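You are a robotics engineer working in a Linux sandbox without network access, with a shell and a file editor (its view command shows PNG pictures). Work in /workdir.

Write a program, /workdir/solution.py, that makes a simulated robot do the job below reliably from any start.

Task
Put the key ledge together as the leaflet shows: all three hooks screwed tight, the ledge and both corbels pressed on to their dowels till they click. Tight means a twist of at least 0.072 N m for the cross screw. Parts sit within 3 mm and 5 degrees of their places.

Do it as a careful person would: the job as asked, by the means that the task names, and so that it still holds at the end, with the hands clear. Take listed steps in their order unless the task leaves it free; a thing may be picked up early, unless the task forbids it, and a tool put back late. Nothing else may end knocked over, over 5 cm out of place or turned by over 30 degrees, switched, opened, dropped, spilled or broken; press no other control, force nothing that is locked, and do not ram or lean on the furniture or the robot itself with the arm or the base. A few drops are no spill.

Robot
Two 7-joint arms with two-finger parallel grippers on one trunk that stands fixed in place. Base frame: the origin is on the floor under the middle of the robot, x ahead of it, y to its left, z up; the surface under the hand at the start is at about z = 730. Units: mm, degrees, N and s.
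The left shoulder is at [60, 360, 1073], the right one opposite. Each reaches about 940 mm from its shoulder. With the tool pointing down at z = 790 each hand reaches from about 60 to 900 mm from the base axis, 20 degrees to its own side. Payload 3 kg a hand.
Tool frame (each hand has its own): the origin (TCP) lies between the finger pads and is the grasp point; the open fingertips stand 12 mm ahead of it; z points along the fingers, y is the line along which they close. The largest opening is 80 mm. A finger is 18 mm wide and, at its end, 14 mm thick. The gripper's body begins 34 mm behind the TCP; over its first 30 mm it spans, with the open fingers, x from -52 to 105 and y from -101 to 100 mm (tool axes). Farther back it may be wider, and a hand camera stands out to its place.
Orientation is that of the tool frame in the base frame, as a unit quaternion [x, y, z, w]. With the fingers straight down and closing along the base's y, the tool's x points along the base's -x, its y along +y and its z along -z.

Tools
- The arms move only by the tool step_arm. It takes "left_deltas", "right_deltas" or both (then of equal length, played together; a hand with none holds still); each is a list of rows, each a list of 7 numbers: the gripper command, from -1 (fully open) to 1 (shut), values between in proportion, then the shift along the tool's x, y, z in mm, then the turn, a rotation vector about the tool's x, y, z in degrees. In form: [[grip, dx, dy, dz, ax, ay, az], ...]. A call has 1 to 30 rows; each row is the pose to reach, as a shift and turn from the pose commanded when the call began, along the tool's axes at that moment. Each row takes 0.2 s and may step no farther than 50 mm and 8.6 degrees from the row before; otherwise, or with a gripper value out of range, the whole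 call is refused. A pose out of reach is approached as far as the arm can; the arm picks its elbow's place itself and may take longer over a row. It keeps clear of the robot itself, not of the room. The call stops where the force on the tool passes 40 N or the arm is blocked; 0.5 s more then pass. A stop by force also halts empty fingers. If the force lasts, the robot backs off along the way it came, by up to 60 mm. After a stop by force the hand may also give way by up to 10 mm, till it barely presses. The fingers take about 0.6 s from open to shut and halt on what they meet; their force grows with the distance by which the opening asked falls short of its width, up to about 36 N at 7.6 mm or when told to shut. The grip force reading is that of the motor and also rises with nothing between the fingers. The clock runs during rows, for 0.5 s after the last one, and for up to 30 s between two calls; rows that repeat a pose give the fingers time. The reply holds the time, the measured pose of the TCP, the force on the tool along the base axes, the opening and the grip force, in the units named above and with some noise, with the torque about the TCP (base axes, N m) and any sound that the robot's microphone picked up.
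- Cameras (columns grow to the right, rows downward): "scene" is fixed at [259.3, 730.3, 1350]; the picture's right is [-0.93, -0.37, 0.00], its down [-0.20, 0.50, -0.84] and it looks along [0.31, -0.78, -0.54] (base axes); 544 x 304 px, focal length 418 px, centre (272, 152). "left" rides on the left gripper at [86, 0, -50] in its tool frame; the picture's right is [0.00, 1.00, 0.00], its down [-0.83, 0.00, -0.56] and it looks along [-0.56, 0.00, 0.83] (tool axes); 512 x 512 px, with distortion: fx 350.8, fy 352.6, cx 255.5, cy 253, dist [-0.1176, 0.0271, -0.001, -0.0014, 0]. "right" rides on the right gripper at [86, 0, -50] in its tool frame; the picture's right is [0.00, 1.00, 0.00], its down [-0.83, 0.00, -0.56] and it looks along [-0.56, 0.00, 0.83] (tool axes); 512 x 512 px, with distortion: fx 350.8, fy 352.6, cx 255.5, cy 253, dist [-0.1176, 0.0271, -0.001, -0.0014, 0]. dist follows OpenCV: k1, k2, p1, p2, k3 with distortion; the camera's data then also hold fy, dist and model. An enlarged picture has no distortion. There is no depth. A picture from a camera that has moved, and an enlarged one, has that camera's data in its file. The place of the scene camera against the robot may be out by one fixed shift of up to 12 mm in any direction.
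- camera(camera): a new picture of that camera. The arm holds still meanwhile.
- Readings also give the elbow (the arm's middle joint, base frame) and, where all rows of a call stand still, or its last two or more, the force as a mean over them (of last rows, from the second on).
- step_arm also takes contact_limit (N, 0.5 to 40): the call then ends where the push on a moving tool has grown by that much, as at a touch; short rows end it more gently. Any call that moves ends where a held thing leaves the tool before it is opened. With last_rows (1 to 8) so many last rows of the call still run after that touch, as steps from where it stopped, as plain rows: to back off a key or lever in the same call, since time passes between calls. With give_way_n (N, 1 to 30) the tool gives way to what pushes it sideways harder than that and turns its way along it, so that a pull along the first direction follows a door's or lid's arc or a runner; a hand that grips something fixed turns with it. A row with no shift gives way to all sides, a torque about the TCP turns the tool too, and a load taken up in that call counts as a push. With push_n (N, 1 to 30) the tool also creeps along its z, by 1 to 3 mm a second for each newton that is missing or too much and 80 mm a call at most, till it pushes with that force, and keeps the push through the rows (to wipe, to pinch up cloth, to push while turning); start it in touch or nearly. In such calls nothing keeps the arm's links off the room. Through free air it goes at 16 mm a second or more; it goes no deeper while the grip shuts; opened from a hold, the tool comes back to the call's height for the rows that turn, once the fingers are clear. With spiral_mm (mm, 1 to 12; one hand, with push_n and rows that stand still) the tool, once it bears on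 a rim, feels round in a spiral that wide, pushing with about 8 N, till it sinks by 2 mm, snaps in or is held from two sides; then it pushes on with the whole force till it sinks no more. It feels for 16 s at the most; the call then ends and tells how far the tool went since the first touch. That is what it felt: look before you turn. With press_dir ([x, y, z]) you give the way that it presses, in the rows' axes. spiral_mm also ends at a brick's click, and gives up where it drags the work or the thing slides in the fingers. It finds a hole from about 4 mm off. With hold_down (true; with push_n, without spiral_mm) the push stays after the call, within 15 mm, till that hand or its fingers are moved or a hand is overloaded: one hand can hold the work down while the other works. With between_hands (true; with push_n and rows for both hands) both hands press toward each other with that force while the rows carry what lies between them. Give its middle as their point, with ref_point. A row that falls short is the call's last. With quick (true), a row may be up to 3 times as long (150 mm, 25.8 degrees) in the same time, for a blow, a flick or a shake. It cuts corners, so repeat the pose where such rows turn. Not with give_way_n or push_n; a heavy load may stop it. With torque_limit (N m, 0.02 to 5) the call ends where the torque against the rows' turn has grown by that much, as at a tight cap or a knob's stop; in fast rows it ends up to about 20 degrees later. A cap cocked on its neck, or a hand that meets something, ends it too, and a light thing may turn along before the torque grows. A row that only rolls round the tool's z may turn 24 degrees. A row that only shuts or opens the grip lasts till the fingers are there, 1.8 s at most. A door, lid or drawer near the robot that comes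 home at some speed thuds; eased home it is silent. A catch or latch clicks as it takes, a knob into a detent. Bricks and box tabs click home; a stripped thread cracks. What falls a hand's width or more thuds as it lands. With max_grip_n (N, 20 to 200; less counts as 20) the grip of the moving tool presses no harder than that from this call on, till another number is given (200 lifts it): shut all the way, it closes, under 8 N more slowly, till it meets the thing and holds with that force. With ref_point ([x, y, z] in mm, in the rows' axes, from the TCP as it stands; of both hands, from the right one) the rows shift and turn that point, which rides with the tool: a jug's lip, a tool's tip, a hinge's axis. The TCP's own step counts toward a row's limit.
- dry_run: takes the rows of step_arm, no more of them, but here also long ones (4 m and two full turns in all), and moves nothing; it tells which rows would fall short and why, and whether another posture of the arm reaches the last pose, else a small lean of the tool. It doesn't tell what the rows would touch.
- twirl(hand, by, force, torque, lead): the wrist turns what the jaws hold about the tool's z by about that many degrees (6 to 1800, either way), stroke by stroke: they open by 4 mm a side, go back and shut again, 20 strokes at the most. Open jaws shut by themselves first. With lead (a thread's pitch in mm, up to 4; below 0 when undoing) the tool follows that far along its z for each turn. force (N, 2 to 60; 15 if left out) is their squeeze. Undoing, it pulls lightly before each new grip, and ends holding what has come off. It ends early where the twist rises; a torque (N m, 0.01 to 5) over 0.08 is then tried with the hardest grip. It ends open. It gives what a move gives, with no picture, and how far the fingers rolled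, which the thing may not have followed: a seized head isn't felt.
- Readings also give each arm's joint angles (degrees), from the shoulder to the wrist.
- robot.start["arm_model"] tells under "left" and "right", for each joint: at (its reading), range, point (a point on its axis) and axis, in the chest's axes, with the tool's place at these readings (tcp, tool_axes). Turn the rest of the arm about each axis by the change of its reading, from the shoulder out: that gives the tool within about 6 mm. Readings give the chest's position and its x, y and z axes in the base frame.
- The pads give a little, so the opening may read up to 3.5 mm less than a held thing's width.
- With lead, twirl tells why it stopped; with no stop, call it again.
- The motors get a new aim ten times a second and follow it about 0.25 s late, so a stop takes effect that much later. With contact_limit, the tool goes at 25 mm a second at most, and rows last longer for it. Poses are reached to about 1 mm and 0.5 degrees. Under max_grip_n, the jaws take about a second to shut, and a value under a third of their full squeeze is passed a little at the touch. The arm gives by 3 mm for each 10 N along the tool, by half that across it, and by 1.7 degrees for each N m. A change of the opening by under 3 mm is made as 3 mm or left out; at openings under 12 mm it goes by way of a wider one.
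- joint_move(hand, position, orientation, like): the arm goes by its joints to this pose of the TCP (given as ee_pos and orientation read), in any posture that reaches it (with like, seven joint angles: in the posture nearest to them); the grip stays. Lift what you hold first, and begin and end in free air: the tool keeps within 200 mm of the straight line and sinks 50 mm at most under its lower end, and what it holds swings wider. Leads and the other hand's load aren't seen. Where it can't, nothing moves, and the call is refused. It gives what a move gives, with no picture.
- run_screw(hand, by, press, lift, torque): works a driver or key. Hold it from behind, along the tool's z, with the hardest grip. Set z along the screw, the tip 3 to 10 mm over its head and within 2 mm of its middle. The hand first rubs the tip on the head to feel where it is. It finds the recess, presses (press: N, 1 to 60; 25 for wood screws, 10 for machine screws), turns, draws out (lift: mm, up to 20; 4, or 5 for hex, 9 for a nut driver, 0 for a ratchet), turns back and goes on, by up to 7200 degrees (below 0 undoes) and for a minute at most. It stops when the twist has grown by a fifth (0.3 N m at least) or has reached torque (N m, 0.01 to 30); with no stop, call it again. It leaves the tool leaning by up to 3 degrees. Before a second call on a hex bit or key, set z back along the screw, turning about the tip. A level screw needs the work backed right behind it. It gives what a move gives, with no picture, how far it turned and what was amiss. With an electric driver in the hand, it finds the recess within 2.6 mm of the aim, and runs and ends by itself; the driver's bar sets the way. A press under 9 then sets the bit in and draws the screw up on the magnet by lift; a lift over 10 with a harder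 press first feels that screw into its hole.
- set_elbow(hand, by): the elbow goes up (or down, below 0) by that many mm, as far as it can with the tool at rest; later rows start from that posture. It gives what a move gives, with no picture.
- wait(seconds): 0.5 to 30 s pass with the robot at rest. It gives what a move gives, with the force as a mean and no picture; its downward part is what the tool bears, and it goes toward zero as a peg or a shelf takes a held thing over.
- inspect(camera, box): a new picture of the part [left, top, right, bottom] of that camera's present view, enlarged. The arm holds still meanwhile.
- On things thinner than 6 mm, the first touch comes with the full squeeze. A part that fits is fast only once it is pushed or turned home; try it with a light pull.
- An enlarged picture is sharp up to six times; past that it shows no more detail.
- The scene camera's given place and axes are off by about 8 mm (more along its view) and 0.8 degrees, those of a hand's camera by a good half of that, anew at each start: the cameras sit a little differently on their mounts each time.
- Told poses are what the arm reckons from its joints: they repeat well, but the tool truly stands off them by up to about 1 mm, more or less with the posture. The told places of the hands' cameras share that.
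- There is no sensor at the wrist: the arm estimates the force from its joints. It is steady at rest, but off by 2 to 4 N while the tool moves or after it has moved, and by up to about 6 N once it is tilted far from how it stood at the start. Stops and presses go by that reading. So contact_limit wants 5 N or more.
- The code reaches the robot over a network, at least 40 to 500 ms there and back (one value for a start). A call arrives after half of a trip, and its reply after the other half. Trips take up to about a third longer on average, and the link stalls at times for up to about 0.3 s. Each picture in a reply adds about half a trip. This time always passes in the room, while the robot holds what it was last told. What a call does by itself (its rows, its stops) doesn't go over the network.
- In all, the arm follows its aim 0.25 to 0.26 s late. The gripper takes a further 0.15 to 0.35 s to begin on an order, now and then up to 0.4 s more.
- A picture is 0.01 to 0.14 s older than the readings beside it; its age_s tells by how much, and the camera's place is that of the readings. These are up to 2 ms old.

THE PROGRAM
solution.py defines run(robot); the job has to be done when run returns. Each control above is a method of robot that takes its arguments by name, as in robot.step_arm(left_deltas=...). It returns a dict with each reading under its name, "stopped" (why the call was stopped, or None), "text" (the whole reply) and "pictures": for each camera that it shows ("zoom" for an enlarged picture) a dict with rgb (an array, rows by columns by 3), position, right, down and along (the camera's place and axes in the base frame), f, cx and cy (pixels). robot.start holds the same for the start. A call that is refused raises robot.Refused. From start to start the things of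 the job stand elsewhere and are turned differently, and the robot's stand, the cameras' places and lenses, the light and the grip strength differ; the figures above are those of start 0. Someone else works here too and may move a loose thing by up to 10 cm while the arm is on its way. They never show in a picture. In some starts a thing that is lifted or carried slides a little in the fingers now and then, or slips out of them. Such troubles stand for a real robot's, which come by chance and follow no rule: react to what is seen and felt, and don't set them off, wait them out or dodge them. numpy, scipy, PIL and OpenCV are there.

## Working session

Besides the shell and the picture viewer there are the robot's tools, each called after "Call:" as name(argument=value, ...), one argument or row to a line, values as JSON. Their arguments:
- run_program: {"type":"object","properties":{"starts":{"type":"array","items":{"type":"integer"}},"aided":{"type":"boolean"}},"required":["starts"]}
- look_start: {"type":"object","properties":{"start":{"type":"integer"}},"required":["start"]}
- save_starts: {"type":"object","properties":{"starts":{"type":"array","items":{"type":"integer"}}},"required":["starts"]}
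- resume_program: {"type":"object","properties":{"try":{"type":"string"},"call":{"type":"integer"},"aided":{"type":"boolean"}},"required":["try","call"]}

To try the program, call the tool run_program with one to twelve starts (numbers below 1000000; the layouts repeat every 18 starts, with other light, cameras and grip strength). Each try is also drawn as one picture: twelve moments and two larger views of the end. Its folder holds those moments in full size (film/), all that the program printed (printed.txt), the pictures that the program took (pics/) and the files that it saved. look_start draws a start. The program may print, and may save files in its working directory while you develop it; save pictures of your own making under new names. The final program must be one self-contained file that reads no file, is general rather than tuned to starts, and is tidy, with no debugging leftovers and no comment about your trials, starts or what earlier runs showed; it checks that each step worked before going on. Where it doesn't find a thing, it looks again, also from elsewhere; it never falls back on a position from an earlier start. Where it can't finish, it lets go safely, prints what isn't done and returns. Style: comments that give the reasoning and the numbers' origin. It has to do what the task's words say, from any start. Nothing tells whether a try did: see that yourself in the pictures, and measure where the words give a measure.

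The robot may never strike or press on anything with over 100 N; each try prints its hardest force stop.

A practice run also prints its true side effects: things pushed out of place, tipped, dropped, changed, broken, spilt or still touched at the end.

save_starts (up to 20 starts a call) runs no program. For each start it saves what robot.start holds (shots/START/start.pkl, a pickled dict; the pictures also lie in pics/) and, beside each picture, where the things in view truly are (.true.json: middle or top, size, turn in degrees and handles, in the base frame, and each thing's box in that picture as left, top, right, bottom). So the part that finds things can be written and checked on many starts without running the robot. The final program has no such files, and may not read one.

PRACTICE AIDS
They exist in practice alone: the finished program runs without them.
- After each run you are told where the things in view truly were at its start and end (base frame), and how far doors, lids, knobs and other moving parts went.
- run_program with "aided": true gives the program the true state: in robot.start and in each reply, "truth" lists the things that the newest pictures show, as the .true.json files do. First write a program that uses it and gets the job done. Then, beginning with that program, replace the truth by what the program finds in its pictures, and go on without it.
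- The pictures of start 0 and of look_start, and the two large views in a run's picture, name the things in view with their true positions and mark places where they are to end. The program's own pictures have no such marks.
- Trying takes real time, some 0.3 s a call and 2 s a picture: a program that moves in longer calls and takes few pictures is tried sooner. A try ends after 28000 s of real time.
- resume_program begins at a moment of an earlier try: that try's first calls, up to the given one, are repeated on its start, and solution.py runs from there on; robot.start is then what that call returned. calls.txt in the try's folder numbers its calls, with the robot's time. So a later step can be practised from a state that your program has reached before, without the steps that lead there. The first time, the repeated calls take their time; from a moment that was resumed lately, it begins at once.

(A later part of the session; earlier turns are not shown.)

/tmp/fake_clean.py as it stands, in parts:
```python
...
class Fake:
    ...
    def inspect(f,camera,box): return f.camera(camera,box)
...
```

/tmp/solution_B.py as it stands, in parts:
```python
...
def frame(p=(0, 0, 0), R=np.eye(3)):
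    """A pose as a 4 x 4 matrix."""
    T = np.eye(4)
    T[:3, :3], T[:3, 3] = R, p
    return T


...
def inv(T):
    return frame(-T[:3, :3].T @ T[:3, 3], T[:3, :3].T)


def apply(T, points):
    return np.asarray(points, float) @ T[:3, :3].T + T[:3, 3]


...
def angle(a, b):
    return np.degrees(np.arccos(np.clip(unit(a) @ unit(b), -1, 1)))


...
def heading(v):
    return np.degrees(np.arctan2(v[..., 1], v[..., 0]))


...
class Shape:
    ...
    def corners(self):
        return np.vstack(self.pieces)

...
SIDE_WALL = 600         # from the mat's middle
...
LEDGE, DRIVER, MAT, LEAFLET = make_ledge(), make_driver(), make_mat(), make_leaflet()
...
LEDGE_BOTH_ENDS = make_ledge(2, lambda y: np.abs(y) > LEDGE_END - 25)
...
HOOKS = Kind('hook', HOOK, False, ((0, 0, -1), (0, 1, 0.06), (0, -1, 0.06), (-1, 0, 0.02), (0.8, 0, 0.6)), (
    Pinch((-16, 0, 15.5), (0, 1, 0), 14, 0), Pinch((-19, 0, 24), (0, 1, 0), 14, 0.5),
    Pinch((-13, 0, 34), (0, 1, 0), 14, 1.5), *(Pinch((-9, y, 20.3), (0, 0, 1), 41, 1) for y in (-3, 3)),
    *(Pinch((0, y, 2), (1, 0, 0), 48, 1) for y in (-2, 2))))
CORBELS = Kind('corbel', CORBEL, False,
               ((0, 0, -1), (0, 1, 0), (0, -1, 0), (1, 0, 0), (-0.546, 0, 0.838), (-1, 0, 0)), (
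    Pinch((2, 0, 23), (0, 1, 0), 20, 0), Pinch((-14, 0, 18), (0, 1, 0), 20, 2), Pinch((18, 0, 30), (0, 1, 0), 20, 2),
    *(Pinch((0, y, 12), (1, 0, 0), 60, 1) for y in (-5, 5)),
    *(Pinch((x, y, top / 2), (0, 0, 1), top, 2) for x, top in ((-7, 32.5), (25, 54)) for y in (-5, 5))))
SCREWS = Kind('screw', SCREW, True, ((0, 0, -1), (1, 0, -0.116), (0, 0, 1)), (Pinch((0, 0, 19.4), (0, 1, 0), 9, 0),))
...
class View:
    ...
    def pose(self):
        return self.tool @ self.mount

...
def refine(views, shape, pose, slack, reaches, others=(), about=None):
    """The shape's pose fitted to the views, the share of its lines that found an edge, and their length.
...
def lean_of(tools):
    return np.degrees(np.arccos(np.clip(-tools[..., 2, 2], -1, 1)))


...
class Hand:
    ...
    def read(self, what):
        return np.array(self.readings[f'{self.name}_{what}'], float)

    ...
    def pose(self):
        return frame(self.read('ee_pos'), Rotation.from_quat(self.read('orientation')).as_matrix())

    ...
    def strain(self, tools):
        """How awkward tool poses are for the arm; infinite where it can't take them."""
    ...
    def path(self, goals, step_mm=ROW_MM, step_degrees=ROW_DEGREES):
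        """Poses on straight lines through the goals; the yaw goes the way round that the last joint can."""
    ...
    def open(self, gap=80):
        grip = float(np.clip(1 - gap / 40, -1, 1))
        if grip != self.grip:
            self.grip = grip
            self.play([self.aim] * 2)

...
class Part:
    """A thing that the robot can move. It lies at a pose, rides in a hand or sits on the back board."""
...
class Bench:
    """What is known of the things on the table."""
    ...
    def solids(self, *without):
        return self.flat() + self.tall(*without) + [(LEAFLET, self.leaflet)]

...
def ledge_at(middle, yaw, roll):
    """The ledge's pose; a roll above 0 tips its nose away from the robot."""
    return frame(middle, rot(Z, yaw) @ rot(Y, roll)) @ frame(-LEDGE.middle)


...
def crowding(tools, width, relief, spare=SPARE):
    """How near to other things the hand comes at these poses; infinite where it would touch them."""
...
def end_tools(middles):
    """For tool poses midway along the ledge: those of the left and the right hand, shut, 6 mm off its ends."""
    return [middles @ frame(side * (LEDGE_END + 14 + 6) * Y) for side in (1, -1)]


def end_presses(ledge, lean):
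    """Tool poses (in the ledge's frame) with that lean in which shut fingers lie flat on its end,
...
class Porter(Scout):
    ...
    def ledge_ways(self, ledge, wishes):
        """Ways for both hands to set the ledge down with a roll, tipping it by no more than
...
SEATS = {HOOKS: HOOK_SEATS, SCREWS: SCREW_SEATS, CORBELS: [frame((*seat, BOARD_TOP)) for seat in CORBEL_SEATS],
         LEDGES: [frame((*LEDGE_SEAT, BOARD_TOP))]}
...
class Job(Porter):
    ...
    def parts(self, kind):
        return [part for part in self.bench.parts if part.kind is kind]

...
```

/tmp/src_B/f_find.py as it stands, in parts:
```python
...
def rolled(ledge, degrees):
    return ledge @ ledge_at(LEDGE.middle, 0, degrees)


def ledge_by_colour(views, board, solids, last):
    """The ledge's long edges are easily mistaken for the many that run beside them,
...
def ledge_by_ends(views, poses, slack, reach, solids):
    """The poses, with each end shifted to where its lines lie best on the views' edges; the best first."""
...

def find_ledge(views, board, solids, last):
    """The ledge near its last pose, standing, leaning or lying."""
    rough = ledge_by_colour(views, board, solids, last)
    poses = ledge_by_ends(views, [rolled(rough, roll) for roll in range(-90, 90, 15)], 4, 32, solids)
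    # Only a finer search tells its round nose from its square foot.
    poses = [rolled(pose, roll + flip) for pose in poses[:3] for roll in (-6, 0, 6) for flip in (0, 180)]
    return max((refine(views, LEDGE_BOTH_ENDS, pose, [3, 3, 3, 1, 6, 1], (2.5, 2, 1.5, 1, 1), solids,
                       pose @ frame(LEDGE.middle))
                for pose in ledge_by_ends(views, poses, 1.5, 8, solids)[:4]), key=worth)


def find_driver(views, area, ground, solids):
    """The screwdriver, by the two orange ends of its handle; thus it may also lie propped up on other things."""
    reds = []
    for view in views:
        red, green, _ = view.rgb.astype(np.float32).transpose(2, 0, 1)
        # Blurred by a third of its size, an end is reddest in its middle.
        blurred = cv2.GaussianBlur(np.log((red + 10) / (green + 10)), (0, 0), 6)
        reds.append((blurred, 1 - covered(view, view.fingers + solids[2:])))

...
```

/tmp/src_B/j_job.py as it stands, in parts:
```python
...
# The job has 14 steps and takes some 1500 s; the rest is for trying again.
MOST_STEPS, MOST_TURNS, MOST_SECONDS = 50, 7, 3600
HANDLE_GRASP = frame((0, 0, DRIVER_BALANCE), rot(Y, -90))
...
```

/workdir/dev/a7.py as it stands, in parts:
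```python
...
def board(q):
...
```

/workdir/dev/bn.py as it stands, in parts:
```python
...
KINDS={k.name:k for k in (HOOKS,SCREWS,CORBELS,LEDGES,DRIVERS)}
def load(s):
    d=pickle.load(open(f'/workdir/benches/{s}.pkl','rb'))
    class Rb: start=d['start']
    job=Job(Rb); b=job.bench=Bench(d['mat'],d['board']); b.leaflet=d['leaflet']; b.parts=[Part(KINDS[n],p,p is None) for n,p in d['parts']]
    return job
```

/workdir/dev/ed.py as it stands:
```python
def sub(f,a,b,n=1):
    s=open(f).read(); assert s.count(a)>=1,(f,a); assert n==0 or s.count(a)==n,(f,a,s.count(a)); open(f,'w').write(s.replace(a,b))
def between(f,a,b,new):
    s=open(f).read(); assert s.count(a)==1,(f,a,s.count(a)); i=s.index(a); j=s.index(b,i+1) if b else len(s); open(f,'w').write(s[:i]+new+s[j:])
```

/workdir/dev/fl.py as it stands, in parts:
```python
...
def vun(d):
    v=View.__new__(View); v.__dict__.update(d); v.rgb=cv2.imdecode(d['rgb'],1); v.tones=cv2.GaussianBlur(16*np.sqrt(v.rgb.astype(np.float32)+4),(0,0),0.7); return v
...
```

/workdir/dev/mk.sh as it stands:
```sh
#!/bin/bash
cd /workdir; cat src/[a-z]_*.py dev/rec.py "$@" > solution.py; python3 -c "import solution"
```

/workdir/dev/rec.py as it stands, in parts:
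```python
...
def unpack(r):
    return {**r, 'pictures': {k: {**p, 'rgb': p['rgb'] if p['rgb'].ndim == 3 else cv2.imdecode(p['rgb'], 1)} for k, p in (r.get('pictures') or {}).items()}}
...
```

```bash
cd /workdir; cat dev/fl.py | head -30; cat dev/bn.py; cat > /tmp/lw.py <<'EOF'
import sys; sys.path.insert(0,'/workdir')
exec(open('/workdir/dev/fl.py').read().split("if __name__")[0])
class R:
    class Refused(Exception): pass
def job_of(run,k=0,n=None):
    st,tape=pickle.load(open(f'/workdir/runs/{run}/tape.pkl','rb'))
    r=R(); r.start=unpack(st) if False else st
    job=Job(r); S=pickle.load(open(f'/workdir/runs/{run}/seeks.pkl','rb')); o=S[k]
    b=Bench(o['mat'],o['board']); b.leaflet=o['leaflet']
    for nm,p,l,s in o['parts']: b.parts.append(Part(KINDS[nm],p,l)); b.parts[-1].seat=s
    job.bench=b; job.right.arm.wall=b.board[1,3]-SIDE_WALL
    for name,kw,rep in tape:
        if isinstance(rep,dict) and rep.get('time') and rep['time']<=o['t']: job.readings.update({k:v for k,v in rep.items() if v is not None})
    for h in job.hands: h.aim=h.pose
    return job,S
EOF
cat > /tmp/lw1.py <<'EOF'
exec(open('/tmp/lw.py').read())
job,S=job_of('032_start0',-1); b=job.bench; L=b.parts[0]; print(L.pose,L.lost,b.leaflet[:3,3],b.mat[:3,3])
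relief=b.relief(L)
for lean in range(-35,61,5):
    out=[]
    for cost,grasp,pressed in end_presses(L.pose,lean):
        tools=end_tools(np.array([L.pose@grasp]))
        out.append((int(grasp[0,3]),int(grasp[2,3]),round(cost,1),[round(float(h.strain(t)[0]),1) for h,t in zip(job.hands,tools)],[round(float(crowding(t,0,relief,0)[0]),1) for t in tools]))
    print(lean,out)
EOF
python3 /tmp/lw1.py
```

```text
exec(open('/workdir/dev/bn.py').read())
def vun(d):
    v=View.__new__(View); v.__dict__.update(d); v.rgb=cv2.imdecode(d['rgb'],1); v.tones=cv2.GaussianBlur(16*np.sqrt(v.rgb.astype(np.float32)+4),(0,0),0.7); return v
if '-v' in sys.argv: DEBUG=lambda *a,**k: print(*[round(float(x),2) if isinstance(x,(float,np.floating)) else x for x in a])
if __name__=='__main__':
  out=pickle.load(open(sys.argv[1],'rb')); rng=np.random.default_rng(0)
  for o in out:
    if not o["parts"][0][2] and not (o["t"]>2000 and "rv_" in sys.argv[1]): continue
    views=[vun(d) for d in o['views']]; b=Bench(o['mat'],o['board']); b.leaflet=o['leaflet']
    for n,p,l,s in o['parts']: b.parts.append(Part(KINDS[n],p,l)); b.parts[-1].seat=s
    L=b.parts[0]; L.lost=True; t0=time.time()
    m=find_ledge(views,b.board,b.solids())
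    print(round(o['t']),len(views),'found',apply(m.pose,LEDGE.middle),m.pose[2,:3],round(heading(m.pose[:,1]),1),round(m.share,2),m.length,[(t['centre'],t['yaw'],t['tilt']) for t in o['truth'] if t['name']=='ledge'],round(time.time()-t0,1))
import glob,pickle,sys,time
last=[None]
def DEBUG(*a,**k): last[0]=a
exec(''.join(open(f).read() for f in sorted(glob.glob('/workdir/src/[a-z]_*.py'))))
np.set_printoptions(suppress=True,precision=1,linewidth=200)
KINDS={k.name:k for k in (HOOKS,SCREWS,CORBELS,LEDGES,DRIVERS)}
def load(s):
    d=pickle.load(open(f'/workdir/benches/{s}.pkl','rb'))
    class Rb: start=d['start']
    job=Job(Rb); b=job.bench=Bench(d['mat'],d['board']); b.leaflet=d['leaflet']; b.parts=[Part(KINDS[n],p,p is None) for n,p in d['parts']]
    return job
[[ -0.5   0.    0.8 769.1]
 [  0.    1.   -0.  -33.5]
 [ -0.8  -0.   -0.5 770.4]
 [  0.    0.    0.    1. ]] True [ 834.  -110.2  730.9] [645.1 -33.8 737.8]
-35 []
-30 []
-25 []
-20 [(-12, 42, np.float64(-1.3), [0.4, 0.4], [0.0, 0.0])]
-15 [(-12, 42, np.float64(-1.1), [0.2, 0.2], [0.0, 0.0]), (-10, 42, np.float64(-2.0), [0.2, 0.2], [0.0, 0.0])]
-10 [(-12, 42, np.float64(-1.3), [0.1, 0.1], [0.0, 0.0]), (-10, 42, np.float64(-2.3), [0.1, 0.1], [0.0, 0.0])]
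-5 [(-12, 46, np.float64(-1.4), [0.0, 0.0], [0.0, 1.7]), (-10, 42, np.float64(-2.3), [0.0, 0.0], [0.0, 0.2]), (-8, 46, np.float64(-3.3), [0.0, 0.0], [0.0, 1.7])]
0 [(-12, 46, np.float64(-1.6), [0.3, 0.0], [0.0, inf]), (-10, 42, np.float64(-2.4), [0.2, 0.0], [0.0, 2.0]), (-8, 46, np.float64(-3.3), [0.3, 0.0], [0.0, inf])]
5 [(-12, 46, np.float64(-1.6), [0.9, 0.5], [0.0, inf]), (-10, 46, np.float64(-2.5), [0.9, 0.4], [0.0, inf]), (-8, 46, np.float64(-3.2), [0.9, 0.4], [0.0, inf]), (-6, 46, np.float64(-4.2), [0.8, 0.4], [0.0, inf])]
10 [(-12, 46, np.float64(-1.7), [inf, inf], [0.0, inf]), (-10, 46, np.float64(-2.5), [inf, inf], [0.0, inf]), (-8, 46, np.float64(-3.4), [inf, inf], [0.0, inf]), (-6, 46, np.float64(-4.1), [inf, 1.1], [0.0, inf]), (-4, 46, np.float64(-4.7), [inf, 1.1], [0.0, inf])]
15 [(-14, 46, np.float64(-1.0), [inf, inf], [0.0, inf]), (-12, 46, np.float64(-1.9), [inf, inf], [0.0, inf]), (-10, 46, np.float64(-2.6), [inf, inf], [0.0, inf]), (-8, 46, np.float64(-3.3), [inf, inf], [0.0, inf]), (-6, 46, np.float64(-4.2), [inf, inf], [0.0, inf]), (-4, 46, np.float64(-4.6), [inf, inf], [0.0, inf])]
20 [(-14, 46, np.float64(-1.1), [inf, inf], [1.6, inf]), (-12, 46, np.float64(-1.9), [inf, inf], [1.6, inf]), (-10, 46, np.float64(-2.6), [inf, inf], [1.5, inf]), (-8, 46, np.float64(-3.4), [inf, inf], [1.5, inf]), (-6, 46, np.float64(-4.2), [inf, inf], [1.5, inf]), (-4, 46, np.float64(-4.6), [inf, inf], [1.5, inf]), (-2, 46, np.float64(-5.0), [inf, inf], [1.5, inf])]
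25 [(-14, 46, np.float64(-1.0), [inf, inf], [inf, inf]), (-12, 46, np.float64(-1.9), [inf, inf], [inf, inf]), (-10, 46, np.float64(-2.7), [inf, inf], [inf, inf]), (-8, 46, np.float64(-3.5), [inf, inf], [inf, inf]), (-6, 46, np.float64(-4.1), [inf, inf], [inf, inf]), (-4, 46, np.float64(-5.0), [inf, inf], [inf, inf]), (-2, 46, np.float64(-4.9), [inf, inf], [inf, inf])]
30 [(-12, 46, np.float64(-1.9), [inf, inf], [inf, inf]), (-10, 46, np.float64(-2.9), [inf, inf], [inf, inf]), (-8, 46, np.float64(-3.3), [inf, inf], [inf, inf]), (-6, 46, np.float64(-4.2), [inf, inf], [inf, inf]), (-4, 46, np.float64(-5.1), [inf, inf], [inf, inf]), (-2, 46, np.float64(-4.7), [inf, inf], [inf, inf]), (0, 46, np.float64(-4.5), [inf, inf], [inf, inf])]
35 [(-12, 46, np.float64(-1.9), [inf, inf], [inf, inf]), (-10, 46, np.float64(-2.9), [inf, inf], [inf, inf]), (-8, 46, np.float64(-3.2), [inf, inf], [inf, inf]), (-6, 46, np.float64(-4.2), [inf, inf], [inf, inf]), (-4, 46, np.float64(-5.1), [inf, inf], [inf, inf]), (-2, 46, np.float64(-4.7), [inf, inf], [inf, inf]), (0, 46, np.float64(-4.5), [inf, inf], [inf, inf])]
40 [(-14, 46, np.float64(-1.0), [inf, inf], [inf, inf]), (-12, 46, np.float64(-1.9), [inf, inf], [inf, inf]), (-10, 46, np.float64(-2.7), [inf, inf], [inf, inf]), (-8, 46, np.float64(-3.5), [inf, inf], [inf, inf]), (-6, 46, np.float64(-4.1), [inf, inf], [inf, inf]), (-4, 46, np.float64(-5.0), [inf, inf], [inf, inf]), (-2, 46, np.float64(-4.9), [inf, inf], [inf, inf]), (0, 50, np.float64(-4.1), [inf, inf], [inf, inf])]
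45 [(-14, 46, np.float64(-1.1), [inf, inf], [inf, inf]), (-12, 46, np.float64(-1.9), [inf, inf], [inf, inf]), (-10, 46, np.float64(-2.6), [inf, inf], [inf, inf]), (-8, 46, np.float64(-3.4), [inf, inf], [inf, inf]), (-6, 46, np.float64(-4.2), [inf, inf], [inf, inf]), (-4, 46, np.float64(-4.7), [inf, inf], [inf, inf]), (-2, 46, np.float64(-5.0), [inf, inf], [inf, inf]), (0, 54, np.float64(-3.5), [inf, inf], [inf, inf]), (2, 66, np.float64(0.4), [inf, inf], [inf, inf])]
50 [(-14, 46, np.float64(-1.0), [inf, inf], [inf, inf]), (-12, 46, np.float64(-1.8), [inf, inf], [inf, inf]), (-10, 46, np.float64(-2.6), [inf, inf], [inf, inf]), (-8, 46, np.float64(-3.4), [inf, inf], [inf, inf]), (-6, 46, np.float64(-4.2), [inf, inf], [inf, inf]), (-4, 46, np.float64(-4.6), [inf, inf], [inf, inf]), (-2, 50, np.float64(-4.5), [inf, inf], [inf, inf]), (0, 58, np.float64(-2.6), [inf, inf], [inf, inf]), (2, 62, np.float64(-0.9), [inf, inf], [inf, inf])]
55 [(-12, 46, np.float64(-1.7), [inf, inf], [inf, inf]), (-10, 46, np.float64(-2.5), [inf, inf], [inf, inf]), (-8, 46, np.float64(-3.4), [inf, inf], [inf, inf]), (-6, 46, np.float64(-4.1), [inf, inf], [inf, inf]), (-4, 46, np.float64(-4.7), [inf, inf], [inf, inf]), (-2, 54, np.float64(-3.9), [inf, inf], [inf, inf]), (0, 58, np.float64(-2.7), [inf, inf], [inf, inf]), (2, 62, np.float64(-1.0), [inf, inf], [inf, inf]), (4, 66, np.float64(0.7), [inf, inf], [inf, inf])]
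60 [(-12, 46, np.float64(-1.6), [inf, inf], [inf, inf]), (-10, 46, np.float64(-2.5), [inf, inf], [inf, inf]), (-8, 46, np.float64(-3.2), [inf, inf], [inf, inf]), (-6, 46, np.float64(-4.2), [inf, inf], [inf, inf]), (-4, 50, np.float64(-4.3), [inf, inf], [inf, inf]), (-2, 54, np.float64(-3.9), [inf, inf], [inf, inf]), (0, 58, np.float64(-2.9), [inf, inf], [inf, inf]), (2, 62, np.float64(-1.0), [inf, inf], [inf, inf]), (4, 66, np.float64(0.5), [inf, inf], [inf, inf])]
```

```bash
cd /workdir; cat > /tmp/lw2.py <<'EOF'
exec(open('/tmp/lw.py').read())
job,S=job_of('032_start0',-1); b=job.bench; L=b.parts[0]; L.lost=False
plain=squeezes
def squeezes(ledge,targets,most_tip,hands,relief):
    out=plain(ledge,targets,most_tip,hands,relief)
    print('targets',[apply(t,LEDGE.middle) for t in targets],most_tip,len(out))
    for t,(s,l,e) in out[:6]: print('   ',s[:3,3],lean_of(s),l[:3,3],lean_of(l),e[:3,3])
    return out
for h in job.hands:
    def cr(*g,h=h,plain=h.can_reach,**k):
        r=plain(*g,**k)
        if not r and cnt[0]<8:
            cnt[0]+=1; print(h.name,[plain(*g[:n]) for n in range(1,len(g)+1)],g[0][:3,3])
        return r
    h.can_reach=cr
cnt=[0]
print([h.pose[:3,3] for h in job.hands])
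w=next(job.ledge_ways(L,[(0,15),(90,45),(0,45)]),None); print(w)
EOF
python3 /tmp/lw2.py
```

```text
[array([ 448.6,  438.7, 1000.2]), array([ 556.3, -173.9,  922.4])]
targets [array([415.1, -33.6, 763.8]), array([730.1, -33.8, 771.9])] 15 0
targets [array([355.1, -33.6, 737.8])] 45 18
    [812.1 -33.7 752.3] 4.999999999999262 [373.4 -33.6 749.6] 17.688728923356845 [369.1 -33.6 746.1]
    [809.8 -33.7 756.1] 0.0 [368.4 -33.6 751.9] 17.68872859783057 [364.9 -33.6 748.2]
    [809.8 -33.7 756.1] 4.999999999999262 [370.4 -33.6 752.9] 17.688728923356845 [365.5 -33.6 748.1]
    [809.8 -33.7 756.1] 0.0 [370.4 -33.6 752.9] 12.688735344777742 [365.5 -33.6 748.2]
    [812.1 -33.7 752.3] 4.999999999999262 [374.7 -33.6 752.8] 12.688735619052993 [369.5 -33.6 746.1]
    [809.8 -33.7 756.1] 4.999999999999262 [371.9 -33.6 756.4] 12.688735619052993 [366.1 -33.6 748.1]
left [True, True, True, True, False, False] [813.2 196.3 876.1]
left [True, True, True, False, False, False] [810.9 196.3 876.1]
left [True, True, True, False, False, False] [810.9 196.3 876.1]
left [True, True, True, False, False, False] [810.9 196.3 876.1]
left [True, True, True, False, False, False] [813.2 196.3 876.1]
left [True, True, True, False, False, False] [810.9 196.3 876.1]
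left [True, True, True, True, False, False] [810.9 196.3 876.1]
left [True, True, True, True, False, False] [815.4 196.3 876.1]
targets [array([415.1, -33.6, 763.8]), array([730.1, -33.8, 771.9])] 45 0
None
```

```bash
cd /workdir; grep -n "argsort(costs)\[:2\]" -B3 -A3 src/g_plan.py; grep -n "def ledge_ways" -A24 src/i_carry.py | tail -14; python3 - <<'EOF'
exec(open('dev/ed.py').read())
import inspect
print(inspect.getsource(sub) if False else open('dev/ed.py').read())
EOF
```

```text
198-            landings = np.array([tipped_over_edge(target, turn) for turn in missing])
199-            ends = [shifted(landed @ grasp, apply(target - landed, pressed)) for landed in landings]
200-            costs = cost + np.abs(missing) / 5 + (effort(landings @ grasp) + effort(ends)) / 2
201:            offers += [(costs[n], target, (ledge @ grasp, landings[n] @ grasp, ends[n])) for n in np.argsort(costs)[:2]]
202-    return [(target, way) for cost, target, way in sorted(offers, key=lambda offer: offer[0]) if cost < np.inf]
212-                       for spot in spots + ([] if roll else [apply(bench.mat, 85 * X)])]
213-            targets = [target for target in targets if apply(target, LEDGE.corners)[:, 2].min() < bench.mat[2, 3] + 2]
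214-            for target, (start, landed, tipped) in squeezes(ledge.pose, targets, most_tip, self.hands, relief)[:60]:
215-                # Even if it swings between the hands, the ledge passes over what lies between here and there.
216-                way = np.linspace(start[:3, 3], landed[:3, 3], 9)[:, None] + grid(240, 8) * (0.2, 1, 0)
217-                level = min(relief.height(way).max(), bench.mat[2, 3] + 75) + 65
218-                up, over = (frame(np.r_[pose[:2, 3], level], pose[:3, :3]) for pose in (start, landed))
219-                stops = np.array([up, start, up, over, landed, tipped])
220-                if all(hand.can_reach(*tools) for hand, tools in zip(self.hands, end_tools(stops))):
221-                    yield target, stops[1:]
222-
223-    def turn_ledge(self, ledge, wishes):
224-        """Both hands press on the ledge's ends and set it down in the first of the wished ways that they can."""
225-        target, stops = next(self.ledge_ways(ledge, wishes), (None, None))
def sub(f,a,b,n=1):
    s=open(f).read(); assert s.count(a)>=1,(f,a); assert n==0 or s.count(a)==n,(f,a,s.count(a)); open(f,'w').write(s.replace(a,b))
def between(f,a,b,new):
    s=open(f).read(); assert s.count(a)==1,(f,a,s.count(a)); i=s.index(a); j=s.index(b,i+1) if b else len(s); open(f,'w').write(s[:i]+new+s[j:])
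```

```bash
cd /workdir; ls benches | head -30; cat > /tmp/lw3.py <<'EOF'
import sys
exec(open('/workdir/dev/bn.py').read())
CASES=[(153,14.3,123),(112,22.3,90),(71,28.5,55),(62,35,26),(112,22.3,-90),(145,18,105),(70,28,-55),(88,24,-100)]
for s in map(int,sys.argv[1].split(',')):
    out=[]
    for x,z,roll in CASES:
        job=load(s); b=job.bench; job.right.arm.wall=b.board[1,3]-SIDE_WALL
        for kind in (HOOKS,SCREWS,CORBELS):
            for p,seat in zip(job.parts(kind),SEATS[kind]): p.seat=seat; p.lost=False
        L=b.parts[0]; L.pose=ledge_at(apply(b.mat,(x,0,z)),heading(b.mat[:,0]),roll); t0=time.process_time(); steps=''
        for _ in range(3):
            if angle(L.pose[:3,2],Z)<25: break
            in_front=apply(inv(b.mat)@L.pose,LEDGE.middle)[0]<MAT.corners[:,0].min()
            w=next(job.ledge_ways(L,[(0,15)]+[(np.copysign(90,L.pose[0,2]),45)]*(not in_front)+[(0,45)]),None)
            if w is None: steps+='X'; break
            L.pose=w[0]; steps+='S' if angle(L.pose[:3,2],Z)<25 else 'L'
        out.append(f'{roll}:{steps}({time.process_time()-t0:.0f}s)')
    print(s,round(b.mat[0,3]),round(b.mat[1,3]),round((inv(b.mat)@b.leaflet)[0,3]),*out,flush=True)
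EOF
export OMP_NUM_THREADS=1 OPENBLAS_NUM_THREADS=1; nproc; time (python3 /tmp/lw3.py 0,2,5,12,13 & python3 /tmp/lw3.py 1,3,9,6,7; wait)
```

```text
0.pkl
1.pkl
10.pkl
11.pkl
14.pkl
15.pkl
2.pkl
3.pkl
5.pkl
6.pkl
8.pkl
9.pkl
ledges.pkl
rv_026_25.pkl
1
1 696 68 172 123:LS(1s) 90:LS(1s) 55:S(1s) 26:S(1s) -90:S(1s) 105:LS(1s) -55:S(1s) -100:LS(1s)
0 645 -34 189 123:X(2s) 90:LS(2s) 55:S(1s) 26:S(1s) -90:S(1s) 105:LS(2s) -55:S(1s) -100:LS(2s)
3 695 67 193 123:LS(1s) 90:LS(1s) 55:S(1s) 26:S(1s) -90:S(1s) 105:LS(1s) -55:S(1s) -100:LS(1s)
2 645 17 191 123:X(2s) 90:LS(2s) 55:S(1s) 26:S(1s) -90:S(1s) 105:LS(2s) -55:S(1s) -100:LS(2s)
9 745 -83 186 123:X(1s) 90:LS(1s) 55:LS(1s) 26:S(1s) -90:S(0s) 105:LS(1s) -55:S(0s) -100:LS(1s)
6 645 -134 186 123:X(2s) 90:LS(2s) 55:S(1s) 26:S(1s) -90:S(1s) 105:X(5s) -55:S(1s) -100:LS(1s)
5 646 -83 181 123:X(2s) 90:LS(2s) 55:S(1s) 26:S(1s) -90:S(1s) 105:X(6s) -55:S(1s) -100:LS(1s)Traceback (most recent call last):
  File "/tmp/lw3.py", line 7, in <module>
    job=load(s); b=job.bench; job.right.arm.wall=b.board[1,3]-SIDE_WALL
  File "<string>", line 8, in load
FileNotFoundError: [Errno 2] No such file or directory: '/workdir/benches/7.pkl'
Traceback (most recent call last):
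  File "/tmp/lw3.py", line 7, in <module>
    job=load(s); b=job.bench; job.right.arm.wall=b.board[1,3]-SIDE_WALL
  File "<string>", line 8, in load
FileNotFoundError: [Errno 2] No such file or directory: '/workdir/benches/12.pkl'

real	0m35.663s
user	1m9.841s
sys	0m0.156s
```

```bash
cd /workdir; python3 - <<'EOF'
exec(open('dev/ed.py').read())
sub('src/g_plan.py',"for n in np.argsort(costs)[:2]]","for n in np.argsort(costs)[:5]]")
sub('src/i_carry.py',"most_tip, self.hands, relief)[:60]:","most_tip, self.hands, relief)[:150]:")
EOF
export OMP_NUM_THREADS=1 OPENBLAS_NUM_THREADS=1; time (python3 /tmp/lw3.py 0,2,5,10,11,14 & python3 /tmp/lw3.py 1,3,9,6,8,15; wait)
```

```text
1 696 68 172 123:LS(1s) 90:LS(2s) 55:S(1s) 26:S(1s) -90:S(1s) 105:LS(1s) -55:S(1s) -100:LS(1s)
0 645 -34 189 123:LS(2s) 90:LS(2s) 55:S(1s) 26:S(1s) -90:S(1s) 105:LS(2s) -55:S(1s) -100:LS(2s)
3 695 67 193 123:LS(1s) 90:LS(2s) 55:S(1s) 26:S(1s) -90:S(1s) 105:LS(1s) -55:S(1s) -100:LS(1s)
2 645 17 191 123:LS(2s) 90:LS(2s) 55:S(1s) 26:S(1s) -90:S(1s) 105:LS(2s) -55:S(1s) -100:LS(2s)
9 745 -83 186 123:X(1s) 90:LS(1s) 55:LS(1s) 26:S(1s) -90:S(0s) 105:LS(1s) -55:S(0s) -100:LS(1s)
5 646 -83 181 123:LS(2s) 90:LS(2s) 55:S(1s) 26:S(1s) -90:S(1s) 105:LS(2s) -55:S(1s) -100:LS(1s)
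6 645 -134 186 123:LS(1s) 90:LS(2s) 55:S(1s) 26:S(1s) -90:S(1s) 105:LS(2s) -55:S(1s) -100:LS(1s)
10 645 -133 185 123:LS(1s) 90:LS(2s) 55:S(1s) 26:S(1s) -90:S(1s) 105:LS(3s) -55:S(1s) -100:LS(2s)
8 645 -33 176 123:X(1s) 90:LS(2s) 55:S(1s) 26:S(1s) -90:S(1s) 105:LS(2s) -55:S(1s) -100:LS(2s)
11 695 -83 175 123:LS(1s) 90:LS(2s) 55:S(1s) 26:S(1s) -90:S(1s) 105:LS(1s) -55:S(1s) -100:LS(2s)
15 695 17 176 123:LS(2s) 90:LS(2s) 55:S(1s) 26:S(1s) -90:S(1s) 105:LS(2s) -55:S(1s) -100:LS(2s)
14 695 17 180 123:LS(2s) 90:LS(2s) 55:S(1s) 26:S(1s) -90:S(1s) 105:LS(2s) -55:S(1s) -100:LS(2s)
real	1m3.607s
user	1m57.934s
sys	0m0.248s
```

```bash
cd /workdir; python3 - <<'EOF'
exec(open('dev/ed.py').read())
between('src/f_find.py',"def find_ledge(","def find_driver(",'''def find_ledge(views, board, solids, last):
    """The ledge near its last pose, standing, leaning or lying. That pose is tried
    as well, for views that don't show the back board tell nothing by colour."""
    matches = []
    for rough in (ledge_by_colour(views, board, solids, last), last):
        poses = ledge_by_ends(views, [rolled(rough, roll) for roll in range(-90, 90, 15)], 4, 32, solids)
        # Only a finer search tells its round nose from its square foot.
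        poses = [rolled(pose, roll + flip) for pose in poses[:3] for roll in (-6, 0, 6) for flip in (0, 180)]
        matches += [refine(views, LEDGE_BOTH_ENDS, pose, [3, 3, 3, 1, 6, 1], (2.5, 2, 1.5, 1, 1), solids,
                           pose @ frame(LEDGE.middle)) for pose in ledge_by_ends(views, poses, 1.5, 8, solids)[:4]]
    return max(matches, key=worth)


''')
sub('src/j_job.py',"50, 7, 3600","50, 7, 5400")
EOF
cat > /tmp/lw4.py <<'EOF'
exec(open('/workdir/dev/fl.py').read().split("if __name__")[0])
for s in sys.argv[1].split(','):
  for o in pickle.load(open(f'/workdir/runs/032_start{s}/seeks.pkl','rb'))[:4]:
    if not o['parts'][0][2] or len(o['views'])>8: continue
    views=[vun(d) for d in o['views']]; b=Bench(o['mat'],o['board']); b.leaflet=o['leaflet']
    for n,p,l,st in o['parts']: b.parts.append(Part(KINDS[n],p,l)); b.parts[-1].seat=st
    L=b.parts[0]; t0=time.process_time()
    m=find_ledge(views,b.board,b.solids(),L.pose)
    print(s,round(o['t']),len(views),'found',apply(m.pose,LEDGE.middle),round(np.degrees(np.arctan2(m.pose[0,2],m.pose[2,2]))),round(m.share,2),m.length,[(t['centre'],t['tilt']) for t in o['truth'] if t['name']=='ledge'],round(time.process_time()-t0,1),flush=True)
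EOF
export OMP_NUM_THREADS=1 OPENBLAS_NUM_THREADS=1; time (timeout 150 python3 /tmp/lw4.py 1,3,13,2 & timeout 150 python3 /tmp/lw4.py 9,12,0,5; wait)
```

```text
9 320 6 found [815.4 -83.8 765.6] -52 0.95 1070.0 [([815.0, -84.0, 765.0], 52)] 3.9
1 277 6 found [767.3  62.2 766.6] -59 0.73 1078.0 [([767.0, 62.0, 767.0], 59)] 4.0
1 356 6 found [462.7  72.6 764.9] 0 0.85 1330.0 [([462.0, 72.0, 764.0], 0)] 4.3
9 397 6 found [525.6 -78.1 764.8] 0 0.89 1368.0 [([525.0, -78.0, 764.0], 0)] 5.1
1 392 6 found [462.9  72.6 764.8] 0 0.84 1330.0 [([462.0, 72.0, 764.0], 0)] 4.3
9 432 6 found [525.4 -78.1 764.9] 0 0.85 1372.0 [([525.0, -78.0, 764.0], 0)] 4.7
3 294 6 found [757.5  67.1 772.6] -26 0.81 1102.0 [([758.0, 67.0, 772.0], 26)] 3.4
12 297 6 found [ 715.4 -133.1  765.8] -52 0.9 1152.0 [([715.0, -133.0, 765.0], 52)] 3.3
3 369 6 found [447.6  69.5 764.8] 0 0.76 1342.0 [([447.0, 70.0, 764.0], 0)] 5.1
12 380 6 found [ 430.1 -130.1  764.7] 0 0.85 1398.0 [([430.0, -130.0, 764.0], 0)] 5.3
3 404 6 found [447.4  69.5 764.9] 0 0.76 1344.0 [([447.0, 70.0, 764.0], 0)] 5.3
12 420 6 found [ 430.2 -129.9  764.5] 0 0.85 1398.0 [([430.0, -130.0, 764.0], 0)] 4.9
13 320 6 found [757.  -30.9 759.9] 90 0.85 1452.0 [([757.0, -32.0, 760.0], 90)] 3.8
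0 330 6 found [797.8 -33.5 752.1] 123 0.85 1538.0 [([798.0, -33.0, 752.0], 123)] 3.4
13 406 6 found [370.9 -27.7 738.2] 90 0.78 1292.0 [([371.0, -28.0, 738.0], 90)] 4.2
0 448 6 found [797.6 -33.7 752.2] 123 0.81 1416.0 [([798.0, -33.0, 752.0], 123)] 4.1
5 358 6 found [717.1 -82.8 772.6] 0 0.91 1100.0 [([717.0, -83.0, 772.0], 0)] 3.6
13 492 6 found [728.5 -27.5 772.5] 0 0.89 1200.0 [([729.0, -28.0, 772.0], 0)] 4.0
5 423 6 found [736.8 -82.8 772.7] 0 0.88 1230.0 [([736.0, -83.0, 772.0], 0)] 3.4
2 340 6 found [729.1  16.4 772.5] 0 0.93 1234.0 [([729.0, 17.0, 772.0], 0)] 3.4
2 402 6 found [696.9  17.1 792.7] 0 0.88 1152.0 [([697.0, 17.0, 792.0], 0)] 3.4
real	0m46.617s
user	1m27.011s
sys	0m1.390s
```

```bash
cd /workdir; sed -i 's/^PLAN=.*/PLAN={0:[112,115],2:[112,120],3:[113,125],6:[116,112],10:[108,112],12:[95,112]}/' dev/x7.py; dev/mk.sh dev/j1.py dev/x7.py
```

```text
(no output)
```

Call:
run_program(
  starts=[0,2,3,6,10,12],
  aided=true,
)

```text
start 0: the program ran to its end; ended at 834 s after 373 calls; force stops 0; side effects: none; picture: runs/033_start0/film.png
truly, at the start (base frame, mm): key hook middle [478.0, 96.0, 757.0], turned -98.0 degrees; key hook middle [504.0, 221.0, 758.0], turned 64.0 degrees; key hook middle [499.0, 48.0, 758.0], turned 105.0 degrees; cross screw middle [594.0, 254.0, 749.0], turned -179.0 degrees; ledge middle [765.0, -33.0, 772.0], turned -90.0 degrees; cross screw middle [554.0, -62.0, 749.0], turned 174.0 degrees; corbel middle [701.0, 232.0, 765.0], turned -90.0 degrees; corbel middle [743.0, 293.0, 765.0], turned -65.0 degrees; cross screw middle [494.0, -161.0, 749.0], turned -174.0 degrees; cross screwdriver middle [640.0, -323.0, 753.0], turned 0.0 degrees; back board middle [645.0, -33.0, 753.0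], turned -90.0 degrees; blue work board middle [640.0, -33.0, 741.0], turned -90.0 degrees; leaflet middle [927.0, -114.0, 863.0], turned -92.0 degrees
truly, at the end (base frame, mm): key hook middle [504.0, 221.0, 758.0], turned 64.0 degrees; key hook middle [499.0, 48.0, 758.0], turned 105.0 degrees; ledge middle [697.0, -33.0, 791.0], turned -90.0 degrees; corbel middle [658.0, -205.0, 784.0], turned -91.0 degrees; cross screwdriver middle [640.0, -323.0, 753.0], turned 0.0 degrees
138 s: press 2 corbel(s) on
184 s: press 1 corbel(s) on
Trouble: the right hand has lost its load.
289 s: press 1 corbel(s) on
325 s: press the ledge on
Trouble: lab.
407 s: press the ledge on
Trouble: the ledge doesn't stand up.
604 s: press the ledge on
Trouble: no loose ledge is in sight.
647 s: press the ledge on
Trouble: the right hand has lost its load.
787 s: press the ledge on
[]

start 2: the program ran to its end; ended at 451 s after 224 calls; force stops 0; side effects: none; picture: runs/033_start2/film.png
truly, at the start (base frame, mm): key hook middle [549.0, 317.0, 758.0], turned 172.0 degrees; key hook middle [692.0, 362.0, 758.0], turned -158.0 degrees; key hook middle [475.0, 63.0, 756.0], turned -41.0 degrees; cross screw middle [495.0, 207.0, 749.0], turned 96.0 degrees; ledge middle [765.0, 17.0, 772.0], turned -90.0 degrees; cross screw middle [528.0, 75.0, 749.0], turned -141.0 degrees; corbel middle [701.0, 282.0, 765.0], turned -90.0 degrees; corbel middle [617.0, 368.0, 763.0], turned -139.0 degrees; cross screw middle [494.0, -176.0, 749.0], turned 9.0 degrees; cross screwdriver middle [640.0, -273.0, 753.0], turned 0.0 degrees; back board middle [645.0, 17.0, 753.0], turned -90.0 degrees; blue work board middle [640.0, 17.0, 741.0], turned -90.0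 degrees
truly, at the end (base frame, mm): key hook middle [549.0, 317.0, 758.0], turned 172.0 degrees; key hook middle [692.0, 362.0, 758.0], turned -158.0 degrees; key hook middle [475.0, 63.0, 756.0], turned -41.0 degrees; ledge middle [697.0, 17.0, 791.0], turned -90.0 degrees; corbel middle [659.0, -155.0, 784.0], turned -90.0 degrees; cross screw middle [494.0, -176.0, 749.0], turned 9.0 degrees; cross screwdriver middle [640.0, -273.0, 753.0], turned 0.0 degrees
121 s: press 2 corbel(s) on
169 s: press 1 corbel(s) on
266 s: press the ledge on
Trouble: lab.
334 s: press the ledge on
Trouble: lab.
397 s: press the ledge on
[]

start 3: the program ran to its end; ended at 484 s after 231 calls; force stops 0; side effects: none; picture: runs/033_start3/film.png
truly, at the start (base frame, mm): key hook middle [575.0, 252.0, 758.0], turned -86.0 degrees; key hook middle [518.0, 55.0, 755.0], turned 80.0 degrees; key hook middle [529.0, 196.0, 758.0], turned -82.0 degrees; cross screw middle [555.0, 121.0, 749.0], turned -105.0 degrees; ledge middle [815.0, 67.0, 772.0], turned -90.0 degrees; cross screw middle [601.0, 91.0, 749.0], turned 81.0 degrees; corbel middle [651.0, 394.0, 765.0], turned -76.0 degrees; corbel middle [570.0, 372.0, 765.0], turned 18.0 degrees; cross screw middle [526.0, 109.0, 741.0], turned 18.0 degrees; back board middle [695.0, 67.0, 753.0], turned -90.0 degrees; blue work board middle [690.0, 67.0, 741.0], turned -90.0 degrees; cross screwdriver middle [690.0, -223.0, 753.0], turned 0.0 degrees
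truly, at the end (base frame, mm): key hook middle [575.0, 252.0, 758.0], turned -86.0 degrees; key hook middle [518.0, 55.0, 755.0], turned 80.0 degrees; key hook middle [529.0, 196.0, 758.0], turned -83.0 degrees; ledge middle [747.0, 67.0, 791.0], turned -90.0 degrees; corbel middle [708.0, 239.0, 784.0], turned -90.0 degrees; corbel middle [708.0, -105.0, 784.0], turned -90.0 degrees; cross screwdriver middle [690.0, -223.0, 753.0], turned 0.0 degrees
118 s: press 2 corbel(s) on
167 s: press 1 corbel(s) on
210 s: press the ledge on
Trouble: lab.
273 s: press the ledge on
[]

start 6: the program ran to its end; ended at 578 s after 263 calls; force stops 0; side effects: none; picture: runs/033_start6/film.png
truly, at the start (base frame, mm): key hook middle [481.0, -53.0, 758.0], turned 98.0 degrees; key hook middle [769.0, 145.0, 758.0], turned 129.0 degrees; key hook middle [481.0, -200.0, 758.0], turned 108.0 degrees; ledge middle [765.0, -133.0, 772.0], turned -90.0 degrees; cross screw middle [510.0, -307.0, 749.0], turned -97.0 degrees; corbel middle [618.0, 155.0, 765.0], turned -104.0 degrees; corbel middle [705.0, 236.0, 740.0], turned -64.0 degrees; cross screw middle [523.0, -117.0, 749.0], turned 70.0 degrees; cross screwdriver middle [640.0, -423.0, 753.0], turned 0.0 degrees; back board middle [645.0, -133.0, 753.0], turned -90.0 degrees; blue work board middle [640.0, -133.0, 741.0], turned -90.0 degrees
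truly, at the end (base frame, mm): key hook middle [481.0, -53.0, 758.0], turned 98.0 degrees; key hook middle [769.0, 145.0, 758.0], turned 129.0 degrees; key hook middle [481.0, -200.0, 758.0], turned 108.0 degrees; cross screw middle [496.0, 100.0, 749.0], turned 40.0 degrees; ledge middle [697.0, -133.0, 791.0], turned -90.0 degrees; cross screw middle [510.0, -307.0, 749.0], turned -97.0 degrees; corbel middle [659.0, -305.0, 784.0], turned -90.0 degrees; corbel middle [658.0, 39.0, 784.0], turned -90.0 degrees; cross screw middle [523.0, -117.0, 749.0], turned 70.0 degrees; cross screwdriver middle [640.0, -423.0, 753.0], turned 0.0 degrees; back board middle [645.0, -133.0, 753.0], turned -90.0 degrees; blue work board middle [640.0, -133.0, 741.0], turned -90.0 degrees
127 s: press 2 corbel(s) on
262 s: press 1 corbel(s) on
298 s: press the ledge on
Trouble: lab.
355 s: press the ledge on
[]

start 10: the program ran to its end; ended at 695 s after 321 calls; force stops 0; side effects: none; picture: runs/033_start10/film.png
truly, at the start (base frame, mm): key hook middle [500.0, 45.0, 758.0], turned -30.0 degrees; key hook middle [525.0, -8.0, 758.0], turned -93.0 degrees; key hook middle [502.0, 118.0, 758.0], turned 70.0 degrees; cross screw middle [482.0, -5.0, 741.0], turned 18.0 degrees; ledge middle [765.0, -133.0, 772.0], turned -90.0 degrees; corbel middle [552.0, 187.0, 765.0], turned 36.0 degrees; corbel middle [776.0, 131.0, 765.0], turned -36.0 degrees; cross screw middle [478.0, -37.0, 741.0], turned -50.0 degrees; cross screwdriver middle [640.0, -423.0, 753.0], turned 0.0 degrees; back board middle [645.0, -133.0, 753.0], turned -90.0 degrees; blue work board middle [640.0, -133.0, 741.0], turned -90.0 degrees; leaflet middle [926.0, -76.0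, 863.0], turned -87.0 degrees
truly, at the end (base frame, mm): key hook middle [500.0, 45.0, 758.0], turned -30.0 degrees; key hook middle [525.0, -8.0, 758.0], turned -93.0 degrees; key hook middle [502.0, 118.0, 758.0], turned 70.0 degrees; cross screw middle [482.0, -5.0, 741.0], turned 18.0 degrees; ledge middle [697.0, -133.0, 791.0], turned -90.0 degrees; cross screw middle [473.0, -152.0, 733.0], turned -64.0 degrees; corbel middle [658.0, 39.0, 784.0], turned -90.0 degrees; corbel middle [657.0, -305.0, 784.0], turned -90.0 degrees; cross screw middle [478.0, -37.0, 741.0], turned -50.0 degrees; cross screwdriver middle [640.0, -423.0, 753.0], turned 0.0 degrees; back board middle [645.0, -133.0, 753.0], turned -90.0 degrees; blue work board middle [640.0, -133.0, 741.0], turned -90.0 degrees
148 s: press 2 corbel(s) on
189 s: press 1 corbel(s) on
286 s: press the ledge on
Trouble: the right hand has lost its load.
339 s: press the ledge on
Trouble: lab.
407 s: press the ledge on
Trouble: lab.
474 s: press the ledge on
[]

start 12: the program ran to its end; ended at 446 s after 202 calls; force stops 0; side effects: none; picture: runs/033_start12/film.png
truly, at the start (base frame, mm): key hook middle [497.0, 18.0, 758.0], turned 86.0 degrees; key hook middle [513.0, 106.0, 758.0], turned -165.0 degrees; key hook middle [770.0, 162.0, 758.0], turned 5.0 degrees; cross screw middle [481.0, -22.0, 741.0], turned 128.0 degrees; ledge middle [765.0, -133.0, 772.0], turned -90.0 degrees; cross screw middle [525.0, -73.0, 749.0], turned -73.0 degrees; corbel middle [671.0, 191.0, 765.0], turned -62.0 degrees; corbel middle [582.0, 174.0, 765.0], turned -32.0 degrees; cross screw middle [524.0, -104.0, 749.0], turned 137.0 degrees; back board middle [645.0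, -133.0, 753.0], turned -90.0 degrees; blue work board middle [640.0, -133.0, 741.0], turned -90.0 degrees; cross screwdriver middle [640.0, -423.0, 753.0], turned 0.0 degrees; leaflet middle [919.0, -113.0, 863.0], turned -87.0 degrees
truly, at the end (base frame, mm): key hook middle [497.0, 18.0, 758.0], turned 86.0 degrees; key hook middle [513.0, 106.0, 758.0], turned -165.0 degrees; key hook middle [770.0, 162.0, 758.0], turned 5.0 degrees; cross screw middle [481.0, -22.0, 741.0], turned 128.0 degrees; ledge middle [694.0, -133.0, 791.0], turned -90.0 degrees; cross screw middle [525.0, -73.0, 749.0], turned -73.0 degrees; corbel middle [655.0, 39.0, 784.0], turned -90.0 degrees; corbel middle [655.0, -305.0, 784.0], turned -90.0 degrees; cross screw middle [524.0, -104.0, 749.0], turned 137.0 degrees; cross screwdriver middle [640.0, -423.0, 753.0], turned 0.0 degrees; back board middle [642.0, -133.0, 753.0], turned -90.0 degrees; blue work board middle [640.0, -133.0, 741.0], turned -90.0 degrees
129 s: press 2 corbel(s) on
179 s: press 1 corbel(s) on
225 s: press the ledge on
Trouble: lab.
285 s: press the ledge on
[]
```

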